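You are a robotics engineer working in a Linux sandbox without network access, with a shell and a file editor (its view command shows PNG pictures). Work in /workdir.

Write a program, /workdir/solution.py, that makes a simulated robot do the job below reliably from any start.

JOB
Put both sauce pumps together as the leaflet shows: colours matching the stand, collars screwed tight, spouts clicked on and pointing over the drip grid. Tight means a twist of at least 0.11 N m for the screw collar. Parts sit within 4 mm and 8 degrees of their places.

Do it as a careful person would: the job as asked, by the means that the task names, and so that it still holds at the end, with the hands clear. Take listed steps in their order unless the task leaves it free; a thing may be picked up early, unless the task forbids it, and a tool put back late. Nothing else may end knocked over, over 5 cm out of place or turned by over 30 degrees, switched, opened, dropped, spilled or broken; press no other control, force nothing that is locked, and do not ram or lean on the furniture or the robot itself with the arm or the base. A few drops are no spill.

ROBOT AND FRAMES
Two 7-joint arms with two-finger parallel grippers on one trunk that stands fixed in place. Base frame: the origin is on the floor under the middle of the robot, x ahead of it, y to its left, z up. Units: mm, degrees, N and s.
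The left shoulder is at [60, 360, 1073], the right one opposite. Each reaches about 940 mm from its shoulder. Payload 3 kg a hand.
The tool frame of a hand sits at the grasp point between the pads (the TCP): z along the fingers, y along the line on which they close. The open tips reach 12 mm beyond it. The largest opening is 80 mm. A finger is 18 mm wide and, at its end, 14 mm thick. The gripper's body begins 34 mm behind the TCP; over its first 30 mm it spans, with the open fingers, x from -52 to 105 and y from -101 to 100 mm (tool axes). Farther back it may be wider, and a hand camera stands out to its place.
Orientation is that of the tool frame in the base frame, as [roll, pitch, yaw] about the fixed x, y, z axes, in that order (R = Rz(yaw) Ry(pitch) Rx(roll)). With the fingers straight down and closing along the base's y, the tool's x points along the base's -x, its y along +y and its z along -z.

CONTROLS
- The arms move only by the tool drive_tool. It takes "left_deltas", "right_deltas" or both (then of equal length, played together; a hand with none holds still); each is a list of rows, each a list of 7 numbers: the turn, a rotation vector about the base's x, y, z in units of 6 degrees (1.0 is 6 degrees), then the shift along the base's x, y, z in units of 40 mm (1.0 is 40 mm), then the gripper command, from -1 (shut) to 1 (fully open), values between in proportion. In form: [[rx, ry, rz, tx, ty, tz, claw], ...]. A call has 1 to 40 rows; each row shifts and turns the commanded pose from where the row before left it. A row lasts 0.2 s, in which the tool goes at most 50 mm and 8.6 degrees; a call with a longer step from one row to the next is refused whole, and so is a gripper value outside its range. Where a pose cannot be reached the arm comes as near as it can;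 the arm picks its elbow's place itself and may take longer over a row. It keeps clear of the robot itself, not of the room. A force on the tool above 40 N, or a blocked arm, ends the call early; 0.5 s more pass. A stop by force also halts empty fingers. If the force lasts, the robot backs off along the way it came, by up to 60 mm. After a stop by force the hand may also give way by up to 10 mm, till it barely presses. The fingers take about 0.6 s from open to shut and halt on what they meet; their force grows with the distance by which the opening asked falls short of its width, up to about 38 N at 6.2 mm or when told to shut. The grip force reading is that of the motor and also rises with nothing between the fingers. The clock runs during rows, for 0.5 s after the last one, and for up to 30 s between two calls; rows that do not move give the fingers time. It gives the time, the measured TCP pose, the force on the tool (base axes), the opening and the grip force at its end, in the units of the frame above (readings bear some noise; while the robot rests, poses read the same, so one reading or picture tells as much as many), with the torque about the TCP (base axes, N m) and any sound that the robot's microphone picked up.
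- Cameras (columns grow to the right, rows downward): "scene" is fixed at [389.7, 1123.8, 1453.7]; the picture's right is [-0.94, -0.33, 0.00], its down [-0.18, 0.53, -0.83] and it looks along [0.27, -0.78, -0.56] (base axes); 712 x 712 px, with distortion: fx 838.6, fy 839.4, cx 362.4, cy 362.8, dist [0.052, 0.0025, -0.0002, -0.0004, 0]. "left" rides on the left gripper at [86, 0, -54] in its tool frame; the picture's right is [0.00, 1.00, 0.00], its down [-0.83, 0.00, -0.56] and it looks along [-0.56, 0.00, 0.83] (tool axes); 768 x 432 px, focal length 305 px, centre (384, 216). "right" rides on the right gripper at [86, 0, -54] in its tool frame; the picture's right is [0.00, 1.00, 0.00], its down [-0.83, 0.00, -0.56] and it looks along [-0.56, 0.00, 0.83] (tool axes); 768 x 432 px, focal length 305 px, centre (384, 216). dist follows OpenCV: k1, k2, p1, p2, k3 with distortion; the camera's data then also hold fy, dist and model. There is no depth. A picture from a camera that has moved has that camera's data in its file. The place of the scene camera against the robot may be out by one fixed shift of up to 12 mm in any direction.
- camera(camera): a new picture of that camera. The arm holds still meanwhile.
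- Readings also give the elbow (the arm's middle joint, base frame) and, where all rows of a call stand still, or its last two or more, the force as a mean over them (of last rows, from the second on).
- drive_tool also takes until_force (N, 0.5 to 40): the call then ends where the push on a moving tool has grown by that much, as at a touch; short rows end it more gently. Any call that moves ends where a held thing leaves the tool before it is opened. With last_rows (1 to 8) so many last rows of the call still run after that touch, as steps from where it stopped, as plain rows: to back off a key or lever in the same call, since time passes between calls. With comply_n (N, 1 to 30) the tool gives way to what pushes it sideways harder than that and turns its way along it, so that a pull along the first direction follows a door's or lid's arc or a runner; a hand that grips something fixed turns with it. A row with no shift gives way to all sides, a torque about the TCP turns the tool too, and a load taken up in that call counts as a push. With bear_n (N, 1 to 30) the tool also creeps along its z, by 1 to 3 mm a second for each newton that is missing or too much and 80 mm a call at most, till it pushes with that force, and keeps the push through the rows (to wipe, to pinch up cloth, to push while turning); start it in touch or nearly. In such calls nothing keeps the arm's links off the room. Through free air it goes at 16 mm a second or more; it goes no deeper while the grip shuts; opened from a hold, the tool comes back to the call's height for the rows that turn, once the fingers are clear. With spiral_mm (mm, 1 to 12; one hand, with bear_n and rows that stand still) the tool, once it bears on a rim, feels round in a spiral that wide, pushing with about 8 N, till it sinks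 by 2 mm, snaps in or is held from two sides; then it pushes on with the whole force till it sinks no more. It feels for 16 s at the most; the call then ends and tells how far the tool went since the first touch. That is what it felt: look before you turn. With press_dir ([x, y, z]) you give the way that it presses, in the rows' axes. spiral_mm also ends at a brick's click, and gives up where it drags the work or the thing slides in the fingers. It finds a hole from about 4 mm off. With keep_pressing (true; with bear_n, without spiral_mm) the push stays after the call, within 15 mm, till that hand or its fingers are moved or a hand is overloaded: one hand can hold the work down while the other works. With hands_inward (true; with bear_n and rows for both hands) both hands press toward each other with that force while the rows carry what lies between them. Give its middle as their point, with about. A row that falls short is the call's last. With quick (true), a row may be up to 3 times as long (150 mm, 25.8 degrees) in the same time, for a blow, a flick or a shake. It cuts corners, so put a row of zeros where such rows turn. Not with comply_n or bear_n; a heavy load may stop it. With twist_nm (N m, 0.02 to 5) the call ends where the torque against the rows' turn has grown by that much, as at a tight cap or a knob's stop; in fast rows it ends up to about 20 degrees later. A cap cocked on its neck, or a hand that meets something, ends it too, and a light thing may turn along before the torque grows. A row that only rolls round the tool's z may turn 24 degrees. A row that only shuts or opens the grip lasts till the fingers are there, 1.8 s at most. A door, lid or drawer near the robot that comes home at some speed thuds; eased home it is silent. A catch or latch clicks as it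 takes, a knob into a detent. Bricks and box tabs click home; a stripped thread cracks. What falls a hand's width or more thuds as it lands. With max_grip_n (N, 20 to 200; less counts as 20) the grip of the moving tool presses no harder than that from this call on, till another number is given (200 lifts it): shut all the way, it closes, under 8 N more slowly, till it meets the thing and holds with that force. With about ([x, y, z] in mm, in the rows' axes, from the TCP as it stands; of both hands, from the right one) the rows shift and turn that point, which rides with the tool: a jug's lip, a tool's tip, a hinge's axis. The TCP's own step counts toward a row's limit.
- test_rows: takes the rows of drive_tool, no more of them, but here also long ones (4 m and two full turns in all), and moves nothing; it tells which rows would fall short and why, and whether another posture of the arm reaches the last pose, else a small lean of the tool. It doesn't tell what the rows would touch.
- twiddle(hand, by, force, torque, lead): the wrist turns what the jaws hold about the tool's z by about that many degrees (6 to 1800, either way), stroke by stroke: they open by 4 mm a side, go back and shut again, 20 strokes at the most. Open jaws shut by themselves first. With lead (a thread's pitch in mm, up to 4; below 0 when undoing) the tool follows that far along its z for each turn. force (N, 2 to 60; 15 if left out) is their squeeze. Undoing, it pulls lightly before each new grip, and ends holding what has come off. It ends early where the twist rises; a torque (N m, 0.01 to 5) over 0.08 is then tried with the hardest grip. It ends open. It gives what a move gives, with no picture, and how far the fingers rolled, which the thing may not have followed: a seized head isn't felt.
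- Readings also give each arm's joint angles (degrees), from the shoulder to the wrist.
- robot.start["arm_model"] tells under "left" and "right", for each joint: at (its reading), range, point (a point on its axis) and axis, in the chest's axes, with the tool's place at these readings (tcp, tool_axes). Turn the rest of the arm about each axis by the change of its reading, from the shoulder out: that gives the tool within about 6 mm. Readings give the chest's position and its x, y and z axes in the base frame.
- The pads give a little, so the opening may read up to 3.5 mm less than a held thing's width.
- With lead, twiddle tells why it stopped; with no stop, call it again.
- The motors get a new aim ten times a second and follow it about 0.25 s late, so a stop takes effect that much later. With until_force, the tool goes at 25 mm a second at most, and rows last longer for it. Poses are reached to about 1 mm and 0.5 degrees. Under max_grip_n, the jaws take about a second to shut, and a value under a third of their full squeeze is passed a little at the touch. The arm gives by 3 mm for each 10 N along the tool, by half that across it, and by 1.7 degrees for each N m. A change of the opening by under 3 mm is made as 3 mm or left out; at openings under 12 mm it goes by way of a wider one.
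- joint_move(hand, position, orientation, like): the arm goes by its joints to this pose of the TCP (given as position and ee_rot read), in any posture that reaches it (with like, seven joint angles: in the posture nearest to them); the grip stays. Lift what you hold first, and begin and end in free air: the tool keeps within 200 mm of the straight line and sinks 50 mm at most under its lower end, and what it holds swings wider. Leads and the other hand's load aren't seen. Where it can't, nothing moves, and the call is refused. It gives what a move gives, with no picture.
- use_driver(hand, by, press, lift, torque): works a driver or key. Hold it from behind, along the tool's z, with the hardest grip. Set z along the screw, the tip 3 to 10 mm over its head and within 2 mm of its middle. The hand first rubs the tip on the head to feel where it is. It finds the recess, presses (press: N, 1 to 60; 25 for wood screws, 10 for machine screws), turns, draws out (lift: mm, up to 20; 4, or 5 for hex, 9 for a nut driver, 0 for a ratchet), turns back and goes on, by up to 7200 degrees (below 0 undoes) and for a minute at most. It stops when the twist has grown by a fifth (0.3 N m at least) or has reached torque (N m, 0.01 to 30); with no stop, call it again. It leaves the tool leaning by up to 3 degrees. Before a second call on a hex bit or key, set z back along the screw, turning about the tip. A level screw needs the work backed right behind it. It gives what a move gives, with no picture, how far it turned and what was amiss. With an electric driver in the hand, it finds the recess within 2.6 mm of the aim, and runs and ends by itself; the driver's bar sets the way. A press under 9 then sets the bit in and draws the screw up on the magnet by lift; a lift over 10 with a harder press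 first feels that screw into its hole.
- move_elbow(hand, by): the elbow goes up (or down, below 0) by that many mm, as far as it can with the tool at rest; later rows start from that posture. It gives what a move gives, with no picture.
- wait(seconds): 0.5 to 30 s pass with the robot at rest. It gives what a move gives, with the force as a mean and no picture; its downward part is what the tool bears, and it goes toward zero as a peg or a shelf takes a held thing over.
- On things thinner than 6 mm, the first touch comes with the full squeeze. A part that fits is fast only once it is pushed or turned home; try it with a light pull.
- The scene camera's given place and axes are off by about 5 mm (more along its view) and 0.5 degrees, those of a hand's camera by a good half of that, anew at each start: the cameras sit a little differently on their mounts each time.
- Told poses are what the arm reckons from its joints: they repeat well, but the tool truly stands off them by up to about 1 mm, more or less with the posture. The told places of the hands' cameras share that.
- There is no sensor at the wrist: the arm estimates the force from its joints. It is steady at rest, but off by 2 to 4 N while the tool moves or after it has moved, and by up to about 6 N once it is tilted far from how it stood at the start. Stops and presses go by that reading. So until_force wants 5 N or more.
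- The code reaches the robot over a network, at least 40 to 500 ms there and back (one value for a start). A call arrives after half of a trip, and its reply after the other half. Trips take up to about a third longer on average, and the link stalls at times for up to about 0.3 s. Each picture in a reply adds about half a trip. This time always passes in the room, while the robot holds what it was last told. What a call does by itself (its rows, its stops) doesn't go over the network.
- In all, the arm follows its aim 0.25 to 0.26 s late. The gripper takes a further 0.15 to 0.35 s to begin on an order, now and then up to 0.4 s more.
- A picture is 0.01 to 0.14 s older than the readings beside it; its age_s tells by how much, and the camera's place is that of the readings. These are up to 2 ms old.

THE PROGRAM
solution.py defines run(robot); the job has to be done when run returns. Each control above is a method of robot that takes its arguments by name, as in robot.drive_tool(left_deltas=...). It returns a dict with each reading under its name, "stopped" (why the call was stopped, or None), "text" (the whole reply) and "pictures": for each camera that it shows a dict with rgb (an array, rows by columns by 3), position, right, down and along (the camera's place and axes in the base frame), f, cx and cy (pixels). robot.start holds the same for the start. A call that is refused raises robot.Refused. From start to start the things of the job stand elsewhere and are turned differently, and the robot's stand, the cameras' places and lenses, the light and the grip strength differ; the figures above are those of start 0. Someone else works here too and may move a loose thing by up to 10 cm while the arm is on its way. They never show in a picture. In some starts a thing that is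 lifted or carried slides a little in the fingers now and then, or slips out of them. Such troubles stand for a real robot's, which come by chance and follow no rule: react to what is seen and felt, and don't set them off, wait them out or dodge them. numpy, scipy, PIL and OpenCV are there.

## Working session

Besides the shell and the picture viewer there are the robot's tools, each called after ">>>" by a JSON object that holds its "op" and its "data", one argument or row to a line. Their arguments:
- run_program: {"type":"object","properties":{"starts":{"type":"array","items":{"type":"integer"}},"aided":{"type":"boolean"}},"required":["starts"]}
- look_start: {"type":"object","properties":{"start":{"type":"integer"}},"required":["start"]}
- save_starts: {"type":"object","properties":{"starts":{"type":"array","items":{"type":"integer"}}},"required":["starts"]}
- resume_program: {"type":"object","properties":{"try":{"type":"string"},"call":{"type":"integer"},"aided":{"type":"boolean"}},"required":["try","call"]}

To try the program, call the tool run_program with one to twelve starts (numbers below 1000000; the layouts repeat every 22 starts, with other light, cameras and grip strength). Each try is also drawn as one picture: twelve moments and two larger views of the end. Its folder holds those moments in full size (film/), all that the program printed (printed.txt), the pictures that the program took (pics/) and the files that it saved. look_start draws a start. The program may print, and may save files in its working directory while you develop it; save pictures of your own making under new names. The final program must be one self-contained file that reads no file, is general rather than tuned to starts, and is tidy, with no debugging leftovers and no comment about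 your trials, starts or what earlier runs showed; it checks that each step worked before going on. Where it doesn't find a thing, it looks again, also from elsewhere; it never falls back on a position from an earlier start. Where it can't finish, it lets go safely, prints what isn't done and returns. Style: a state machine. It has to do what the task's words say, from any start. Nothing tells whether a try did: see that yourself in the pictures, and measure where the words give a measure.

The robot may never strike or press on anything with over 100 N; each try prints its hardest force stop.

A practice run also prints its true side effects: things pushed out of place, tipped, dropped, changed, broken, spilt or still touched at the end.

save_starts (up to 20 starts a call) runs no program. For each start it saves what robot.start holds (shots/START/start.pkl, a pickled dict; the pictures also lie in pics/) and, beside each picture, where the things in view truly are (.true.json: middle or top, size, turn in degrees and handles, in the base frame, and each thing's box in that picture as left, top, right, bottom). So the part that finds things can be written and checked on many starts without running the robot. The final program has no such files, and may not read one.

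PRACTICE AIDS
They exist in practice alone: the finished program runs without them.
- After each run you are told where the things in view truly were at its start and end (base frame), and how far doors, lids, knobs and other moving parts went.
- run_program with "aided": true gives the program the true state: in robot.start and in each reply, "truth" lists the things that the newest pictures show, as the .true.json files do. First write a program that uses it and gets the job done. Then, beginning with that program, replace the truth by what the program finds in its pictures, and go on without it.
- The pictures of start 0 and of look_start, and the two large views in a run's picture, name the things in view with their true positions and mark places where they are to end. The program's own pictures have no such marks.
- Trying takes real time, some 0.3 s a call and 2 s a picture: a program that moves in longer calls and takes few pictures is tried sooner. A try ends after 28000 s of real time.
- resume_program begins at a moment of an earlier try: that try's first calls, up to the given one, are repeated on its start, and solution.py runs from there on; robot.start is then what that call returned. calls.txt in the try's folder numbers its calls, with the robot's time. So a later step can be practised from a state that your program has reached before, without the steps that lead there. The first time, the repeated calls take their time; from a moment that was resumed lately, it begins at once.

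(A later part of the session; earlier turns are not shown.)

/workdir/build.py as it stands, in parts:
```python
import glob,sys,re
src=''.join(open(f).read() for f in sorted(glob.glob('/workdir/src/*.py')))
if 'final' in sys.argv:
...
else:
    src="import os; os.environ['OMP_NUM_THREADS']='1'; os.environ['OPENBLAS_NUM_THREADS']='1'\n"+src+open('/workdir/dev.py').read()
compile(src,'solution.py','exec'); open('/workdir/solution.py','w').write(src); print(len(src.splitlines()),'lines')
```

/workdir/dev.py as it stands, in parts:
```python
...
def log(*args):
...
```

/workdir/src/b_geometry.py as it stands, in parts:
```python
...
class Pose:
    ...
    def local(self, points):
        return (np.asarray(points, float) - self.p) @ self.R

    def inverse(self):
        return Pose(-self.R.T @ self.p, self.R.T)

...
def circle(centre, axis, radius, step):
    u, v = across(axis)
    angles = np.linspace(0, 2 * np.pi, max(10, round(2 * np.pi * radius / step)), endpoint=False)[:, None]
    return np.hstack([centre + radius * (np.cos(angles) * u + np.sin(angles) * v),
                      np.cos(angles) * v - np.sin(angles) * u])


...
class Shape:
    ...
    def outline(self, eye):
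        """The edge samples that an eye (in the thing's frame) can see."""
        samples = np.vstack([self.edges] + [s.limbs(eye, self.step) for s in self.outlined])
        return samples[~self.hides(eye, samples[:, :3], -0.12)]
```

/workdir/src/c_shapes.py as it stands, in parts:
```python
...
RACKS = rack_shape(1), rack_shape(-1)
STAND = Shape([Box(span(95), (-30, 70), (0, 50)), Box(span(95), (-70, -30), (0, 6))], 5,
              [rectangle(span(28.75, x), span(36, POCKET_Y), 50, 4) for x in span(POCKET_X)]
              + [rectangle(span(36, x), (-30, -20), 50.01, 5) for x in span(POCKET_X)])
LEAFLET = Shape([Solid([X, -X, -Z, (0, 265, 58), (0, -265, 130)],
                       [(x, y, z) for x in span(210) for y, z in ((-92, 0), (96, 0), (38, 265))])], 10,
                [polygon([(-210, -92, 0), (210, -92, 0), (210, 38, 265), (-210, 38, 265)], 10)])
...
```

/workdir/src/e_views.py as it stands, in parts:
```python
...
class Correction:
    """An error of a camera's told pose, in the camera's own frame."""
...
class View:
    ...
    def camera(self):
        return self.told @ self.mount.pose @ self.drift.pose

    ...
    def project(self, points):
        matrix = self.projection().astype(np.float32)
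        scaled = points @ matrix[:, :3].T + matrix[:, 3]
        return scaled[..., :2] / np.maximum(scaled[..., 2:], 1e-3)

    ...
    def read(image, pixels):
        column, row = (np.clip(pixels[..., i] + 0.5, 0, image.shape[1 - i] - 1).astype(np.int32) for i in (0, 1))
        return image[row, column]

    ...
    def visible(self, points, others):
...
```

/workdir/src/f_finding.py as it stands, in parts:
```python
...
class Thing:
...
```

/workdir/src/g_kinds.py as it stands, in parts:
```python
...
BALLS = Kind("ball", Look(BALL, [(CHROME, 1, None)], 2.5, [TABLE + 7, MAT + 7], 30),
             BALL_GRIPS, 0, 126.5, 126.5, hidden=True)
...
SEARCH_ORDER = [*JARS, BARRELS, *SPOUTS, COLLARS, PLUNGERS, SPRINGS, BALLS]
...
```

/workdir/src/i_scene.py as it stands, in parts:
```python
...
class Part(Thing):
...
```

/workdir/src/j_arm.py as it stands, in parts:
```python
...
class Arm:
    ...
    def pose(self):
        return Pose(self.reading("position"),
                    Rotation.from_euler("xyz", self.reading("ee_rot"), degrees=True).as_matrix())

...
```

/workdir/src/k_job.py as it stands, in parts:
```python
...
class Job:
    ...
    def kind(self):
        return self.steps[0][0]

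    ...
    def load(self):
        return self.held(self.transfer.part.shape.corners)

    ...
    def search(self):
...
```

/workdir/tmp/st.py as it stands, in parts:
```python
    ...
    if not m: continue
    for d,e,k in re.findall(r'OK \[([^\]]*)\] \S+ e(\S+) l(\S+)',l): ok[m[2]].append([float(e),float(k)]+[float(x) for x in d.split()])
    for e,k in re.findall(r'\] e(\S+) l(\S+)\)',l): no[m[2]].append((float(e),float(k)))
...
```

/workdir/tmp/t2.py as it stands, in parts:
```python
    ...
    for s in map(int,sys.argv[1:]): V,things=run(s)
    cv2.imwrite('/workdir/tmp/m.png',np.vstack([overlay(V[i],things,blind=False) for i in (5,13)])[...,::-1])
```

```bash
cd /workdir && cut -c1-190 runs/019_start0/log.txt | grep -v "travel\|approach\|STATE\|refine\| aim " | sed -e 's/stopped in row.*/STOP/' | awk '$1>=484' | head -150
```

```text
484 #253 closed 12.60 14
484 #254 load ball@[735.  669.3 755.1] T0.1 err[-1.   0.3  0.1] T1 sup0.50->0.56 d[ 0.3 -0.1 -0.4] r[-0.  0. -0.] gap12.6 <81>
491 #258 load ball@[665.7 163.3 923.3] T0.0 err[0.7 1.3 0.3] T1 sup0.41->0.45 d[-0.5 -0.4  0.3] r[ 0. -0.  0.] gap12.6 <82>
491 #258 track [676.2 212.4 739.3] 100.93 0.55
494 #260 load ball@[666.1 164.7 899.7] T0.0 err[ 0.1  0.7 -0.3] T1 sup0.39->0.43 d[-0.7 -0.3  0.3] r[ 0. -0.  0.] gap12.6 <83>
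494 #260 track [676.1 212.1 739.3] 100.91 0.55
500 #265 inserted 0.08 [-1.6 -0.1  1.4] None
509 #271 track [676.  211.9 740. ] 100.88 0.71
509 #271 bore ball [383.5 112.4] <84>
509 #271 plan ball@[685.8 -28.6 755. ] T0.0 err[-0.2  0.4 -0. ] T0 left 0.27 [ 0.  0. 13.] 0.00 29.00 None
513 #273    -> ball@[684.6 -27.  755. ] T0.0 err[-1.4  2.  -0. ] T0 0.40 0.27 <85>
516 #275    -> ball@[684.4 -25.8 755. ] T0.0 err[-1.6  3.2 -0. ] T0 0.37 0.12 <86>
516 #275 SETBACK the ball is no longer where it was
613 #328 found ball@[685.7 -28.3 755. ] T0.0 err[-0.3  0.7 -0. ] T0 0.60 0.87
613 #328 plan ball@[685.7 -28.3 755. ] T0.0 err[-0.3  0.7 -0. ] T0 left 0.27 [ 0.  0. 13.] 0.00 29.00 None
624 #331    -> ball@[685.  -27.1 755. ] T0.0 err[-1.   1.9 -0. ] T0 0.38 0.22 <111>
624 #331 SETBACK the ball is no longer where it was
718 #382 found ball@[686.  -28.5 755. ] T0.0 err[-0.   0.5 -0. ] T0 0.66 0.80
718 #382 plan ball@[686.  -28.5 755. ] T0.0 err[-0.   0.5 -0. ] T0 left 0.27 [ 0.  0. 13.] 0.00 29.00 None
728 #385    -> ball@[686.  -27.9 755. ] T0.0 err[-0.   1.1 -0. ] T0 0.43 0.52 <136>
731 #387    -> ball@[686.1 -28.4 755. ] T0.0 err[ 0.1  0.6 -0. ] T0 0.50 0.54 <137>
738 #391 closed 12.60 14
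738 #392 load ball@[686.4 -28.6 755.1] T0.3 err[0.4 0.4 0.1] T1 sup0.36->0.44 d[-0.5 -0.1  0.1] r[ 0. -0.  0.] gap12.6 <138>
744 #396 load ball@[647.4 254.5 923.4] T0.4 err[0.4 0.5 0.4] T1 sup0.30->0.36 d[-0.7 -0.2  0.2] r[ 0. -0.  0.] gap12.6 <139>
744 #396 track [676.4 211.8 739.8] 100.90 0.59
747 #398 load ball@[647.3 254.5 901.2] T0.4 err[0.3 0.5 0.2] T1 sup0.31->0.37 d[-0.5 -0.3 -0. ] r[ 0. -0.  0.] gap12.6 <140>
747 #398 track [676.  211.8 739.6] 100.89 0.57
753 #403 inserted -0.23 [-1.3 -0.7  1.7] None
761 #409 track [676.2 212.  740. ] 100.83 0.72
761 #409 bore ball [385.2 113.9] <141>
761 #409 plan spring@[611.8 457.9 765. ] T180.0 err[-1.2  0.9 -0. ] T0 left 0.00 [ 0.   0.  29.4] 0.00 30.20 None
766 #411    -> spring@[612.6 457.4 765. ] T0.0 err[-0.4  0.4 -0. ] T0 0.69 0.19 <142>
768 #413    -> spring@[612.5 457.3 765. ] T0.0 err[-0.5  0.3 -0. ] T0 0.69 0.01 <143>
768 #413 SETBACK the spring is no longer where it was
781 #421 found spring@[612.6 457.5 765. ] T0.0 err[-0.4  0.5 -0. ] T0 0.80 0.45
781 #421 plan spring@[612.6 457.5 765. ] T0.0 err[-0.4  0.5 -0. ] T0 left 0.00 [ 0.   0.  29.4] 0.00 30.20 None
786 #423    -> spring@[612.4 457.8 765. ] T0.0 err[-0.6  0.8 -0. ] T0 0.65 0.22 <147>
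788 #425    -> spring@[612.7 457.4 765. ] T0.0 err[-0.3  0.4 -0. ] T0 0.62 0.24 <148>
795 #429 closed 15.10 15.20
795 #430 load spring@[612.7 457.1 765.1] T0.2 err[-0.3  0.1  0.1] T0 sup0.38->0.59 d[-0.8 -0.4 -0.2] r[ 0.2 -1.9  0. ] gap15.1 <149>
802 #434 load spring@[666.  165.6 933.3] T0.1 err[0.  0.6 0.3] T0 sup0.46->0.68 d[ 0.1 -0.2 -0.7] r[-0.3 -2.3 -0. ] gap15.1 <150>
802 #434 track [676.5 212.2 739.6] 100.83 0.67
806 #437 load spring@[666.  163.9 910.3] T0.1 err[-0.  -0.1  0.3] T0 sup0.46->0.68 d[-0.3 -0.3 -0.4] r[-0.4 -2.2 -0. ] gap15.1 <151>
806 #437 track [676.4 212.3 739.5] 100.85 0.64
813 #442 inserted 0.58 [-1.7 -0.6  0.9] None
820 #448 track [676.7 212.1 739.6] 100.80 0.78
820 #448 bore spring [385.  113.4] <152>
820 #448 plan spring@[692.6 -73.9 765. ] T180.0 err[-0.4  0.1 -0. ] T0 left 0.01 [ 0.   0.  29.4] 0.00 30.20 None
824 #450    -> spring@[693.  -72.4 765. ] T0.0 err[ 0.   1.6 -0. ] T0 0.67 0.32 <153>
826 #452    -> spring@[693.  -72.8 765. ] T0.0 err[ 0.   1.2 -0. ] T0 0.74 0.25 <154>
833 #456 closed 14.90 15.20
833 #457 load spring@[693.1 -72.8 765.1] T0.1 err[0.1 1.2 0.1] T0 sup0.32->0.68 d[-1.  -0.1 -0.6] r[ 0.1 -0.2 -0. ] gap14.9 <155>
839 #461 load spring@[648.2 254.3 933.5] T0.1 err[0.2 1.3 0.5] T0 sup0.43->0.71 d[-0.5 -0.1 -0.6] r[ 0.2 -1.9  0. ] gap14.9 <156>
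839 #461 track [676.9 212.  740.2] 100.68 0.55
842 #463 load spring@[648.4 254.  911.1] T0.1 err[0.4 1.  0.1] T0 sup0.46->0.70 d[ 0.5 -0.1 -1.1] r[-0.  -1.2 -0. ] gap14.9 <157>
842 #463 track [677.  212.  740.3] 100.83 0.55
849 #468 inserted -0.10 [-1.8 -0.4  1.4] None
857 #474 track [677.1 212.1 740.1] 100.70 0.80
857 #474 bore spring [383.6 112.5] <158>
857 #474 plan plunger@[690.5 356.8 771.8] T0.0 err[-0.5  0.8  0.8] T0 left 0.00 [ 0.  0. 52.] 0.00 24.70 None
860 #476    -> plunger@[690.8 356.7 771.8] T0.0 err[-0.2  0.7  0.8] T0 0.72 0.29 <159>
863 #478    -> plunger@[690.8 356.5 771.8] T0.0 err[-0.2  0.5  0.8] T0 0.70 0.35 <160>
870 #482 closed 10.10 9.70
870 #483 load plunger@[690.8 356.5 772. ] T0.4 err[-0.2  0.5 -0. ] T1 sup0.48->0.66 d[ 0.8 -0.2 -1.2] r[ 0.5 -1.7  0. ] gap10.1 <161>
875 #487 load plunger@[666.8 163.7 948.7] T0.0 err[0.8 0.7 0.7] T0 sup0.53->0.70 d[ 0.8 -0.2 -1.2] r[ 0.3 -1.5  0. ] gap10.1 <162>
875 #487 track [676.5 212.2 739.5] 100.70 0.74
877 #489 load plunger@[665.6 163.6 925.8] T0.5 err[0.6 0.6 0.8] T0 sup0.52->0.69 d[ 0.7 -0.2 -1.2] r[ 0.3 -1.6  0. ] gap10.1 <163>
877 #489 track [676.3 212.2 739.6] 100.72 0.72
886 #494 inserted 0.35 [-1.7 -0.3  2.3] STOP
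896 #502 track [676.4 212.3 739.3] 100.78 0.71
896 #502 inspect plunger@[668.3 163.4 876. ] T3.1 err[ 0.3  0.4 -0. ] T4 0.83 [-0.6 -0.7  0.7] <164> <165>
896 #502 plan plunger@[ 715.2 -145.5  779.7] T0.0 err[ 0.2 -0.5  0.7] T0 left 0.23 [ 0.  0. 52.] 20.00 24.70 None
902 #504    -> plunger@[ 714.6 -144.2  779.7] T0.0 err[-0.4  0.8  0.7] T0 0.71 0.35 <166>
904 #506    -> plunger@[ 714.9 -144.3  779.7] T0.0 err[-0.1  0.7  0.7] T0 0.63 0.26 <167>
911 #510 closed 9.90 9.70
911 #511 load plunger@[ 714.3 -144.8  780.1] T0.3 err[-0.7  0.2  0.1] T0 sup0.52->0.55 d[ 0.6 -0.1  0. ] r[0.1 0.3 0. ] gap9.9 <168>
921 #518 load plunger@[647.4 254.3 947.2] T0.1 err[-0.6  0.3  0.2] T0 sup0.70->0.78 d[ 1.1 -0.3 -0.7] r[-0.3 -0.3 -0.1] gap9.9 <169>
921 #518 track [676.2 211.1 739.4] 100.72 0.64
923 #520 load plunger@[647.6 252.6 925.8] T0.5 err[-0.4  0.6  0.8] T0 sup0.71->0.82 d[ 1.  -0.2 -0.5] r[-0. -0. -0.] gap9.9 <170>
923 #520 track [676.4 211.4 739.5] 100.69 0.62
931 #525 inserted 0.50 [-2.1 -0.3  3.6] STOP
943 #533 track [677.1 211.6 739.6] 100.55 0.67
943 #533 inspect plunger@[650.2 251.8 875.2] T2.5 err[ 0.2  0.8 -0.8] T3 0.70 [-1.1 -1.2 -0.4] <171> <172>
943 #533 plan collar@[668.7 421.8 757.3] T0.0 err[-0.3  0.8  0.3] T0 left 0.45 [ 0.   0.  17.4] 0.00 51.60 None
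945 #535    -> collar@[669.  422.  757.3] T0.0 err[-0.   1.   0.3] T0 0.77 0.39 <173>
948 #537    -> collar@[669.1 421.9 757.3] T0.0 err[0.1 0.9 0.3] T0 0.64 0.41 <174>
955 #541 closed 35.70 36.60
955 #542 load collar@[670.3 421.9 757.6] T0.2 err[ 0.3  0.9 -0.4] T0 sup0.37->0.70 d[-0.2 -0.2 -0.6] r[-0.1 -1.3  0. ] gap35.7 <175>
962 #547 load collar@[666.3 164.4 967.1] T0.3 err[0.3 1.4 0.1] T0 sup0.29->0.61 d[-0.2 -0.3 -0.7] r[ 0.2 -1.1  0. ] gap35.7 <176>
962 #547 track [677.  212.7 740. ] 100.68 0.64
965 #549 load collar@[671.6 162.2 945. ] T0.2 err[0.6 1.2 0. ] T0 sup0.33->0.64 d[-0.2 -0.3 -0.6] r[ 0.2 -1.1  0. ] gap35.7 <177>
965 #549 track [677.1 212.6 740.2] 100.59 0.58
974 #554 inserted -0.82 [-1.5  0.7  0.6] STOP
985 #562 track [676.6 212.2 739.2] 101.21 0.63
985 #562 inspect collar@[667.  163.7 870.1] T2.3 err[-0.   0.7  0.1] T0 0.72 [-0.6 -0.8  0.1] <178> <179>
987 #564 track [676.2 212.  739.5] 101.30 0.51
1012 #566 twiddle [ 0.5 -0.2 -3. ] [ -14.3   35.1   35.1  106.5  -26.7   46.8 -163.4] 54.80 None ['fingers rolled: 360.0', 'strokes: 3']
1043 #568 twiddle [-0.7 -0.1 -3.1] [ -15.4   35.3   36.3  106.9  -27.8   46.7 -162.7] 55.20 None ['fingers rolled: 360.0', 'strokes: 3']
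1074 #570 twiddle [-0.9  0.6 -2.3] [ -15.5   35.4   36.6  106.6  -28.8   47.5 -161.8] 55.00 None ['fingers rolled: 360.0', 'strokes: 3']
1090 #572 twiddle [ 0.4 -1.3 -0.2] [ -17.7   36.5   39.4  106.1  -30.1   48.3 -174. ] 55.00 the twist at the wrist rose to the torque asked for ['fingers rolled: 9.0', 'strokes: 2', 'stopped
1099 #579 track [676.9 211.4 740.1] 100.37 0.69
1099 #579 inspect collar@[665.7 162.9 861.5] T2.9 err[-0.3  0.9  0.5] T0 0.68 [-0.7 -0.1 -9.5] <181> <182>
1099 #579 plan collar@[689.7  34.2 757.3] T0.0 err[-0.3  0.2  0.3] T0 left 0.32 [ 0.   0.  17.4] 0.00 51.60 None
1102 #581    -> collar@[690.5  35.4 757.3] T0.0 err[0.5 1.4 0.3] T0 0.77 0.42 <183>
1104 #583    -> collar@[690.2  35.3 757.3] T0.0 err[0.2 1.3 0.3] T0 0.60 0.37 <184>
1111 #587 closed 35.70 36.60
1111 #588 load collar@[690.5  34.9 757.8] T0.3 err[0.5 0.9 0.8] T0 sup0.49->0.66 d[-0.4 -0.1 -0. ] r[-0.1 -1.3 -0. ] gap35.7 <185>
1122 #594 load collar@[648.  254.7 967.6] T0.0 err[0.  0.7 0.6] T0 sup0.43->0.58 d[ 0.6 -0.2 -1.2] r[-0.2  1.6  0. ] gap35.7 <186>
1122 #594 track [676.3 210.6 740. ] 100.59 0.75
1125 #596 load collar@[649.6 249.2 944.9] T0.0 err[-0.4  0.2 -0.1] T0 sup0.42->0.61 d[-0.2 -0.1 -0.3] r[-0.  -0.3 -0. ] gap35.7 <187>
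1125 #596 track [676.1 210.2 740.2] 100.46 0.72
1134 #601 inserted -0.68 [-0.7  0.9  1.6] STOP
1145 #610 track [675.8 211.2 740. ] 100.67 0.68
1145 #610 inspect collar@[647.3 253.9 870.4] T0.9 err[-0.7  0.9  0.4] T0 0.72 [ 0.4 -0.3 -0.5] <188> <189>
1147 #612 track [675.1 211.9 741.3] 100.64 0.58
1172 #614 twiddle [ 0.1  0.9 -2.5] [ -22.7   27.7   33.8  116.8  -23.3   41.9 -164.5] 55.40 None ['fingers rolled: 360.0', 'strokes: 3']
1203 #616 twiddle [ 0.3 -0.8 -1.7] [ -23.8   28.2   35.2  116.3  -22.9   42.6 -165.1] 56.30 None ['fingers rolled: 360.0', 'strokes: 3']
1234 #618 twiddle [ 0.4 -1.1 -2. ] [ -24.1   28.2   35.5  116.6  -24.    42.  -164.5] 54.60 None ['fingers rolled: 360.0', 'strokes: 3']
1250 #620 twiddle [ 0.1  0.1 -0.8] [ -26.6   29.1   38.2  116.1  -26.2   43.5 -178.7] 54.20 the twist at the wrist rose to the torque asked for ['fingers rolled: 2.0', 'strokes: 2', 'stopped
1259 #627 track [676.9 210.8 739.9] 100.34 0.62
1259 #627 inspect collar@[648.8 253.  861. ] T2.8 err[-0.2  1.   0. ] T0 0.70 [-0.7 -0.6 -9.8] <191> <192>
1259 #627 plan sesame oil spout@[724.4 565.9 759. ] T0.0 err[-0.6  1.9 -0. ] T0 left 0.00 [ 0.   0.  14.4] 0.00 43.00 None
1263 #629    -> sesame oil spout@[724.8 565.1 759. ] T0.0 err[-0.2  1.1 -0. ] T0 0.86 0.46 <193>
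1266 #631    -> sesame oil spout@[724.7 564.8 759. ] T0.0 err[-0.3  0.8 -0. ] T0 0.80 0.46 <194>
1272 #635 closed 27.90 28
1272 #636 load sesame oil spout@[725.1 564.6 759.3] T0.1 err[0.1 0.6 0.3] T0 sup0.57->0.79 d[-1.4 -0.2  0.6] r[-0.1 -0.   0.1] gap27.9 <195>
1281 #640 load sesame oil spout@[692.1 167.3 968.9] T0.2 err[ 0.1  0.3 -0.1] T0 sup0.62->0.84 d[-0.6 -0.2 -0.6] r[-0.1 -0.8  0.1] gap27.9 <196>
1281 #640 track [675.9 210.9 740.7] 100.18 0.64
1284 #642 load sesame oil spout@[695.9 167.5 947.9] T0.3 err[-0.1  0.5 -0.1] T0 sup0.56->0.83 d[-0.8 -0.2 -0.3] r[-0.  -0.6  0. ] gap27.9 <197>
1284 #642 track [676.  211.1 740.9] 100.22 0.61
1291 #647 inserted 5.42 [-0.1 -0.2 -0.5] STOP
1293 #648 SETBACK the sesame oil spout did not go in
1294 #650 load sesame oil spout@[691.  168.2 969.4] T0.1 err[0.  1.2 0.4] T0 sup0.60->0.85 d[-0.6 -0.2 -0.5] r[-0.1 -0.7  0.1] gap27.9 <198>
1294 #650 track [675.8 211.2 740.7] 100.17 0.62
1296 #652 load sesame oil spout@[695.4 166.6 947.9] T0.0 err[ 0.4  0.6 -0.1] T0 sup0.54->0.81 d[-0.7 -0.2 -0.3] r[-0.1 -0.5  0. ] gap27.9 <199>
1296 #652 track [675.8 211.  740.8] 100.19 0.61
1302 #656 inserted 7.40 [-1.4 -0.3  2.8] STOP
1304 #657 SETBACK the sesame oil spout did not go in
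1305 #659 load sesame oil spout@[690.8 167.8 969.2] T0.0 err[-0.2  0.8  0.2] T0 sup0.59->0.85 d[-0.6 -0.2 -0.5] r[-0.1 -0.6  0.1] gap27.9 <200>
1305 #659 track [676.  211.2 740.6] 100.24 0.64
1308 #661 load sesame oil spout@[695.5 167.7 947.4] T0.1 err[-0.5  0.7  0.4] T0 sup0.54->0.80 d[-0.8 -0.2 -0.2] r[-0.  -0.4  0. ] gap27.9 <201>
1308 #661 track [675.8 211.2 740.8] 100.20 0.65
1314 #665 inserted 7.55 [-1.2  0.3  3.6] STOP
1315 #666 SETBACK the sesame oil spout did not go in
1318 #668 load sesame oil spout@[648.2 -98.1 875.9] T0.1 err[ 0.2  0.9 -0.1] T0 sup0.48->0.80 d[-0.8 -0.2 -1. ] r[-0.1 -1.4  0.2] gap27.9 <202>
1324 #671 put down [-0.1  0.1 -0. ] [-2.4 -0.1  0.4] STOP
1329 #674 plan sesame oil spout@[647.8 -97.9 759. ] T0.0 err[  -0.2    1.1 -117. ] T0 left 0.00 [ 0.   0.  14.4] 0.00 43.00 None
1333 #678    -> sesame oil spout@[648.2 -97.6 759. ] T0.0 err[ 0.2  0.4 -0. ] T0 0.86 0.49 <203>
1336 #680    -> sesame oil spout@[648.2 -97.6 759. ] T0.0 err[ 0.2  0.4 -0. ] T0 0.82 0.50 <204>
1343 #684 closed 27.90 28
```

View /workdir/runs/019_start0/film.png

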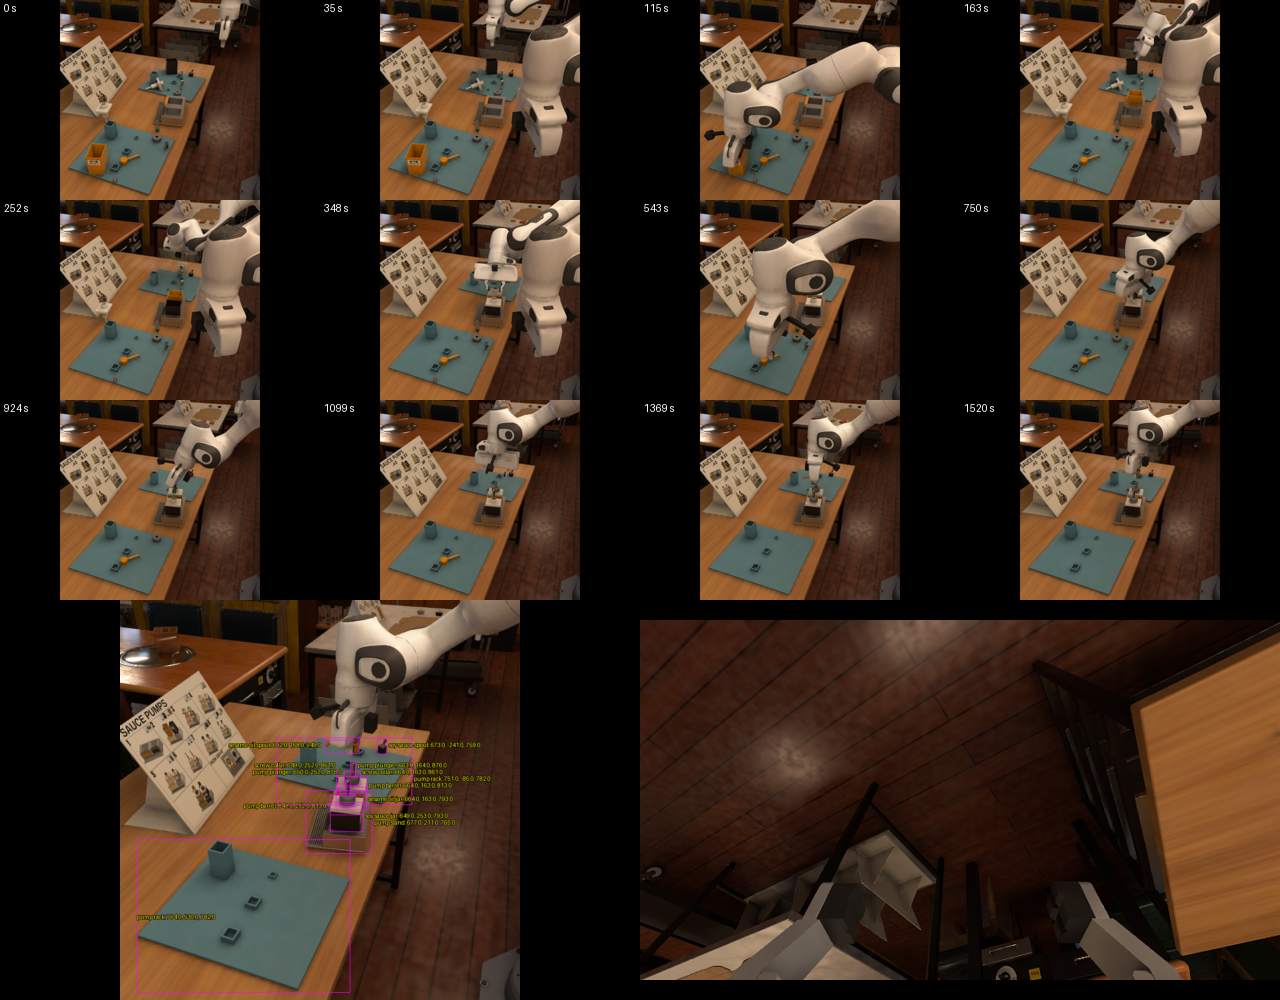

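```bash
cd /workdir && cat tmp/mont.py && cat > tmp/crop.py <<'EOF'
import sys,cv2,numpy as np
# crop.py run x0 y0 x1 y1 cols scale ids...   (coordinates in the 1536x864 overlay); id prefixed r = raw
import pickle
run=sys.argv[1]; x0,y0,x1,y1,cols=map(int,sys.argv[2:7]); sc=float(sys.argv[7]); ims=[]
for i in sys.argv[8:]:
    r=run
    if ':' in i: r,i=i.split(':')
    if i[0]=='r':
        im=cv2.resize(cv2.imdecode(pickle.load(open(f'/workdir/runs/{r}/ov/{int(i[1:]):03d}.pkl','rb'))['rgb'],1),None,fx=2,fy=2,interpolation=cv2.INTER_CUBIC)
    else: im=cv2.imread(f'/workdir/runs/{r}/ov/{int(i):03d}.jpg')
    im=cv2.resize(im[y0:y1,x0:x1],None,fx=sc,fy=sc,interpolation=cv2.INTER_AREA if sc<1 else cv2.INTER_CUBIC)
    cv2.putText(im,i,(4,16),0,0.55,(0,255,255),2); ims.append(im)
while len(ims)%cols: ims.append(ims[0]*0)
cv2.imwrite('/workdir/tmp/m.png',np.vstack([np.hstack(ims[i:i+cols]) for i in range(0,len(ims),cols)]))
EOF
python tmp/crop.py 019_start0 468 150 1068 750 3 0.7 54 86 143 181 196 197
```

```text
import sys
from PIL import Image,ImageDraw
def mont(files,out,cols=2,scale=1.0):
    ims=[Image.open(f).convert('RGB') for f in files]
    ims=[i.resize((int(i.width*scale),int(i.height*scale)),Image.LANCZOS) for i in ims]
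    w=max(i.width for i in ims);h=max(i.height for i in ims)
    rows=(len(ims)+cols-1)//cols
    M=Image.new('RGB',(w*cols,h*rows))
    for k,i in enumerate(ims):
        ImageDraw.Draw(i).text((3,3),files[k].split('/')[-1],fill=(255,255,0))
        M.paste(i,((k%cols)*w,(k//cols)*h))
    M.save(out)
if __name__=='__main__':
    mont(sys.argv[4:],sys.argv[1],int(sys.argv[2]),float(sys.argv[3]))
```

View /workdir/tmp/m.png

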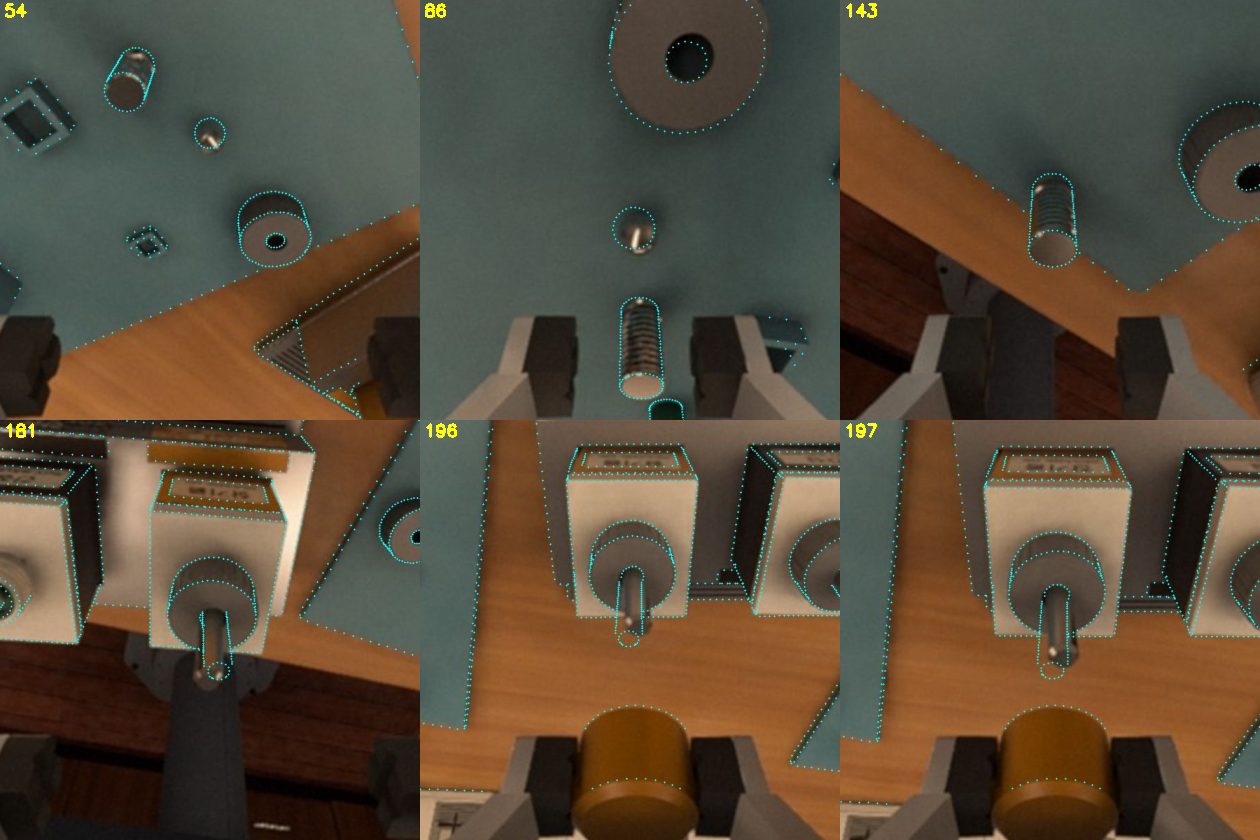

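```bash
cd /workdir && cat > tmp/lg.sh <<'EOF'
#!/bin/bash
# lg.sh run from to
cut -c1-200 /workdir/runs/$1/log.txt | grep -v "${4:-travel\|approach\|STATE\|refine\| aim }" | sed -e 's/stopped in row.*/STOP/' -e 's/  */ /g' -e 's/\[ /[/g' | awk -v a=${2:-0} -v b=${3:-99999} '$1>=a && $1<=b'
EOF
chmod +x tmp/lg.sh; grep -B6 -A2 "SETBACK" runs/019_start14/log.txt | cut -c1-170 | sed -e 's/stopped in row.*/STOP/' | head -40; echo; grep -B8 -A22 "slipped" runs/019_start14/log.txt | grep -v "travel\|approach" | cut -c1-190 | sed -e 's/stopped in row.*/STOP/'; grep -B3 "refused" runs/019_start12/log.txt runs/019_start19/log.txt | cut -c1-200
```

```text
102 #49   approach [ 0.2 -0.2 -0.1] [ 1.5 -0.4  2.2] None
104 #50   approach [0.2 0.3 0. ] [-0.6  0.6  0.6] None
105 #51   approach [-0.1 -0.7  0.7] [-2.1 -0.1  0.7] None
106 #52 closed 55.90 56
106 #53 load sesame oil jar@[937.3 339.6 784.9] T0.3 err[-0.7 -0.4 -0.1] T0 sup0.31->0.79 d[ 1.   0.  -0.9] r[ 0.1 -0.  -0.3] gap55.9 <24>
110 #55 STATE fit_part sesame oil jar
110 #55 SETBACK the left arm refused an order: it found no way there; nothing moved
110 #55 STATE recover sesame oil jar
110 #55 STATE fit_part sesame oil jar
110 #55 SETBACK the left arm refused an order: it found no way there; nothing moved
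110 #55 STATE recover sesame oil jar
110 #55 STATE fit_part sesame oil jar
110 #55 SETBACK the left arm refused an order: it found no way there; nothing moved
110 #55 STATE recover sesame oil jar
110 #55 STATE put_aside sesame oil jar
--
317 #184 STATE pick ball
323 #185   travel left [629.8 599.8 878. ] 865.00 [-23.1  26.4   0.3 112.2  -0.4  41.4 -54.4] 0.86 None
323 #186 refine ball@[629.8 599.8 755. ] T0.0 err[-0.2  0.8 -0. ] T0
323 #186    -> ball@[629.6 600.1 755. ] T0.0 err[-0.4  1.1 -0. ] T0 0.46 0.46 <54>
325 #188 refine ball@[629.6 600.1 755. ] T0.0 err[-0.4  1.1 -0. ] T0
325 #188    -> ball@[629.7 599.7 755. ] T0.0 err[-0.3  0.7 -0. ] T0 0.36 0.42 <55>
325 #188 SETBACK the ball is no longer where it was
325 #188 STATE recover ball
325 #188 STATE choose ball
--
443 #274 STATE choose spring
443 #274 plan spring@[719.  -62.7 765. ] T0.0 err[ 0.  -0.7 -0. ] T0 left 0.06 [ 0.   0.  30.8] 10.00 30.20 None
443 #274 STATE pick spring
450 #275   travel left [719.  -62.7 895.8] 865.00 [  30.7   48.6    3.1   73.9   -4.1   47.4 -173.4] 3.39 None
450 #276 refine spring@[719.  -62.7 765. ] T0.0 err[ 0.  -0.7 -0. ] T0
450 #276    -> spring@[719.3 -62.2 765. ] T0.0 err[ 0.3 -0.2 -0. ] T0 0.75 0.05 <77>
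450 #276 SETBACK the spring is no longer where it was
450 #276 STATE recover spring
450 #276 STATE choose spring
--
471 #285   travel right [ 430. -650. 1030.] 865.00 [-30.6 -10.4  -7.3 136.8  -1.7  53.6  -6.9] 1.01 None
475 #286   travel left [719.3 -62.  895.8] 865.00 [  28.4   49.     6.1   73.3   -6.8   48.3 -173.7] 2.76 None
475 #287 refine spring@[719.3 -62.  765. ] T0.0 err[ 0.3  0.  -0. ] T0
475 #287    -> spring@[719.3 -62.  765. ] T0.0 err[ 0.3 -0.  -0. ] T0 0.72 0.13 <81>

1018 #534    -> sesame oil spout@[697.5 -43.3 759. ] T0.0 err[ 0.5  0.7 -0. ] T0 0.84 0.50 <141>
1020 #536 refine sesame oil spout@[697.5 -43.3 759. ] T0.0 err[ 0.5  0.7 -0. ] T0
1020 #536    -> sesame oil spout@[697.  -43.5 759. ] T0.0 err[ 0.   0.5 -0. ] T0 0.81 0.42 <142>
1027 #540 closed 28.00 28
1027 #541 load sesame oil spout@[697.3 -43.6 759.2] T0.1 err[0.3 0.4 0.2] T1 sup0.53->0.83 d[-0.4  0.1 -0.5] r[-0.4 -0.   0.1] gap28.0 <143>
1030 #543 SETBACK the sesame oil spout slipped out of the fingers
1030 #543 STATE recover sesame oil spout
1031 #544 STATE choose sesame oil spout
1031 #544 STATE search sesame oil spout
1046 #553 found sesame oil spout@[692.7 -41.7 759. ] T0.0 err[ 0.7  0.3 -0. ] T0 0.89 0.51
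1046 #553 STATE choose sesame oil spout
1046 #553 plan sesame oil spout@[692.7 -41.7 759. ] T0.0 err[ 0.7  0.3 -0. ] T0 left 0.00 [ 0.   0.  14.4] 0.00 43.00 None
1046 #553 STATE pick sesame oil spout
1055 #557 refine sesame oil spout@[692.7 -41.7 759. ] T0.0 err[ 0.7  0.3 -0. ] T0
1055 #557    -> sesame oil spout@[693.1 -41.6 759. ] T0.0 err[ 1.1  0.4 -0. ] T0 0.85 0.50 <147>
1058 #559 refine sesame oil spout@[693.1 -41.6 759. ] T0.0 err[ 1.1  0.4 -0. ] T0
1058 #559    -> sesame oil spout@[692.9 -41.7 759. ] T0.0 err[ 0.9  0.3 -0. ] T0 0.81 0.46 <148>
1064 #563 closed 27.70 28
1064 #564 load sesame oil spout@[693.2 -42.1 759. ] T0.0 err[ 0.2 -0.1  0. ] T1 sup0.51->0.83 d[-0.5 -0.2 -0.6] r[ 0.1 -0.5  0.5] gap27.7 <149>
runs/019_start12/log.txt-157 #91   approach [-0.1 -0.5  0.3] [-0.2  1.6  0.8] None
runs/019_start12/log.txt-162 #94 inserted 0.18 [-0.2  2.5 -1. ] stopped in row 4 (right hand): the force on the tool changed by as much as was asked; the commanded pose now lies on the row's line, as 
runs/019_start12/log.txt-165 #97 STATE inspect soy sauce jar
runs/019_start12/log.txt:166 #98 SETBACK the right arm refused an order: it found no way there; nothing moved
--
runs/019_start19/log.txt-170 #91   approach [ 0.4 -0.   0.6] [ 0.1  0.5 -2.8] None
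runs/019_start19/log.txt-175 #94 inserted 0.07 [ 0.9 -0.2 -1. ] stopped in row 4 (right hand): the force on the tool changed by as much as was asked; the commanded pose now lies on the row's line, as 
runs/019_start19/log.txt-180 #97 STATE inspect soy sauce jar
runs/019_start19/log.txt:181 #98 SETBACK the right arm refused an order: it found no way there; nothing moved
```

```bash
cd /workdir && grep " bore " runs/019_start14/log.txt; python tmp/crop.py 019_start0 668 126 868 326 4 1.5 r84 r141 r152 r158 $(grep " bore " runs/019_start14/log.txt | sed -e 's/.*<\(.*\)>/019_start14:r\1/')
```

```text
374 #222 bore ball [377.3 105.1] <64>
408 #248 bore ball [378.  105.7] <70>
443 #274 bore spring [378.7 105. ] <76>
564 #339 bore spring [378.8 105. ] <96>
```

View /workdir/tmp/m.png

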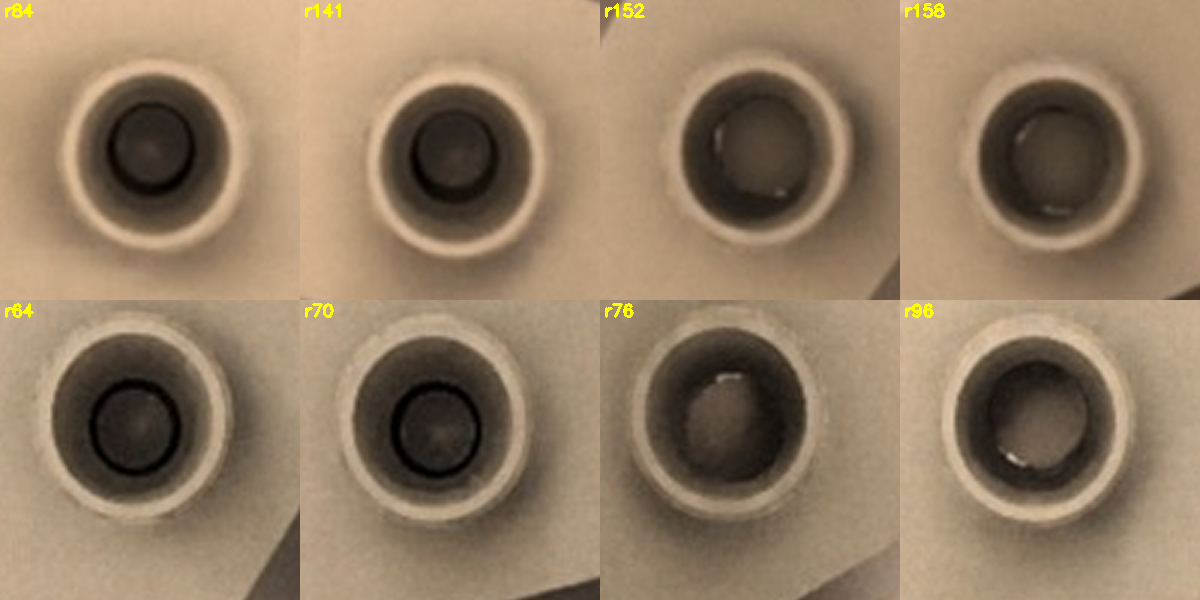

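```bash
cd /workdir && ls runs/019_start14; sed -n 52,60p runs/019_start14/calls.txt | cut -c1-300; sed -n 96,101p runs/019_start12/calls.txt | cut -c1-300; grep "travel" runs/019_start14/log.txt | sed -n 22,26p;  grep "travel" runs/019_start12/log.txt | tail -3; grep "travel" runs/019_start0/log.txt | awk '$1>200 && $1<260'; grep -h travel runs/019*/log.txt | awk '{print $(NF-1)}' | sort -n | tail -20 | tr '\n' ' '
```

```text
calls.txt
film
film.png
log.txt
ov
pics
printed.txt
solution.py
52 106.5 s drive_tool
53 106.7 s camera
54 107.9 s drive_tool
55 110.0 s drive_tool
56 113.3 s joint_move
57 113.5 s camera
58 116.0 s drive_tool
59 117.5 s drive_tool
60 119.2 s drive_tool
96 164.1 s drive_tool
97 165.3 s drive_tool
98 166.1 s drive_tool
64 #41   travel left [ 790.  500. 1000.] 865.00 [ -20.    41.    13.8   69.6   -9.6   70.8 -186.4] 1.93 None
66 #43   travel left [ 790.  230. 1000.] 865.00 [  12.    39.8   -2.9   70.6    2.1   70.  -170.9] 0.48 None
98 #45   travel left [928.9 332.8 943. ] 865.00 [   9.7   60.3   -9.    53.3  -26.7   42.8 -118.9] 0.82 None
113 #56   travel left [685.4   4.1 943.5] 865.00 [  26.6   28.9    2.3  113.4   -6.9    0.8 -174.9] 5.04 None
131 #66   travel left [696.   -2.3 939. ] 865.00 [  25.4   40.6    5.7   78.6   -4.1   60.9 -178.1] 2.47 None
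134 #74   travel left [ 430.  650. 1030.] 865.00 [-30.6 -10.6  -7.2 137.   -1.6  53.3  -7. ] 1.01 None
137 #75   travel right [ 812.2 -275.6  943.2] 865.00 [  7.2  51.5  -0.8  57.6  -0.8  76.3 -50.4] 1.46 None
151 #86   travel right [674.  151.3 939.7] 865.00 [  45.3   54.4   -6.7   55.8   -3.7   65.  -119.2] 0.60 None
204 #101   travel left [647.7 262.4 925.1] 865.00 [  3.6  18.7   6.  116.5  -2.9  45.2 -78.4] 0.85 None
208 #103   travel left [ 430.  650. 1030.] 865.00 [-30.6 -10.4  -7.1 136.8  -1.8  53.4  -6.5] 1.01 None
215 #105   travel right [791.8  -9.4 900.2] 865.00 [  15.8   48.5   10.2   90.3  -12.2   -0.7 -179.3] 4.48 None
238 #118   travel right [ 750.  -258.3  941.1] 906.66 [ 25.2  43.5  -9.3  77.2 -35.2  77.5 -58.8] 0.20 None
255 #128   travel right [ 430. -650. 1030.] 865.00 [-30.2 -10.5  -7.8 136.8  -1.9  53.5  -6.8] 1.46 None
2.81 2.83 2.88 2.93 2.93 3.02 3.05 3.31 3.39 3.41 3.53 3.56 3.76 4.21 4.31 4.36 4.48 5.04 5.16 5.26 
```

```bash
cd /workdir && cat > tmp/ov.py <<'EOF'
"""offline access to the overlays' pickles"""
import sys,glob,pickle,re,types,os
os.environ['OMP_NUM_THREADS']='1'; os.environ['OPENBLAS_NUM_THREADS']='1'
src=''.join(open(f).read() for f in sorted(glob.glob('/workdir/src/*.py')))
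def log(*a): pass
exec(compile(src,'src','exec'))
np.set_printoptions(precision=1,suppress=True,linewidth=200)
KINDS={k.name:k for k in SEARCH_ORDER}
def load(run,n):
    d=pickle.load(open(f'/workdir/runs/{run}/ov/{int(n):03d}.pkl','rb'))
    rgb=cv2.imdecode(d['rgb'],1)[...,::-1]
    told,tool=Pose(*d['told']),Pose(*d['tool'])
    pic=dict(rgb=rgb,f=d['f'],cx=d['c'][0]+.5,cy=d['c'][1]+.5,position=told.p,right=told.R[:,0],down=told.R[:,1],along=told.R[:,2])
    m=Correction([3,3,5,.3,.3,.3]); m.pose=Pose(*d['mount'])
    v=View(pic,m,tool.inverse()@told,d['gap']); v.rgb=rgb; v.truth=d['truth']; v.held=d['held'] and Pose(*d['held']); v.table=d['table']
    things=[]
    for name,p,R in d['things']:
        things.append(Part(KINDS[name],Pose(p,R)) if name in KINDS else Thing(dict(stand=STAND,leaflet=LEAFLET,rack0=RACKS[0],rack1=RACKS[1])[name],Pose(p,R)))
    return v,things
def crop(v,point,half=30,size=150,things=(),others=()):
    u=v.project(np.array(point,float)); s=size/(2*half)
    M=np.array([[s,0,size/2-s*u[0]],[0,s,size/2-s*u[1]]],float)
    im=cv2.warpAffine(np.ascontiguousarray(v.rgb[...,::-1]),M,(size,size),flags=cv2.INTER_CUBIC)
    for t,col in zip(things,[(255,255,0),(0,0,255),(0,255,0)]*5):
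        e=t.pose(t.shape.outline(t.pose.local(v.camera.p))[:,:3]); e=e[v.visible(e,[o for o in others if o is not t])]
        for q in v.project(e)@M[:,:2].T+M[:,2]: cv2.circle(im,(int(q[0]+.5),int(q[1]+.5)),0,col,-1)
    return im
def sheet(ims,cols,labels=None):
    ims=list(ims)
    for im,l in zip(ims,labels or []): cv2.putText(im,str(l),(2,11),0,0.38,(0,255,255),1)
    while len(ims)%cols: ims.append(ims[0]*0)
    cv2.imwrite('/workdir/tmp/m.png',np.vstack([np.hstack(ims[i:i+cols]) for i in range(0,len(ims),cols)]))
def lines(pattern,runs):
    for f in sorted(glob.glob(f'/workdir/runs/{runs}/log.txt')):
        for l in open(f):
            if re.search(pattern,l): yield f.split('/')[-2],l,[int(x) for x in re.findall(r'<(\d+)>',l)]
def vec(l,key='@'): return np.array(re.search(re.escape(key)+r'\[([^\]]*)\]',l).group(1).split(),float)
def nearest(things,p,name=None): return min((t for t in things if isinstance(t,Part) and (name is None or t.kind.name==name)),key=lambda t:np.linalg.norm(t.middle-p))
EOF
cat > tmp/b1.py <<'EOF'
exec(open('/workdir/tmp/ov.py').read())
ims=[];lab=[]
for run,l,ns in lines(r'-> ball','019*'):
    v,things=load(run,ns[0]); p=vec(l); t=nearest(things,p,'ball'); tr=Part(BALLS,Pose(p-vec(l,'err')-7*Z))
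    h=v.focus*16/np.linalg.norm(v.camera.p-p)
    ims+= [crop(v,tr.middle,h,160),crop(v,tr.middle,h,160,[t,tr])]; lab+=[ns[0],'']
sheet(ims,8,lab)
EOF
python tmp/b1.py
```

```text
(no output)
```

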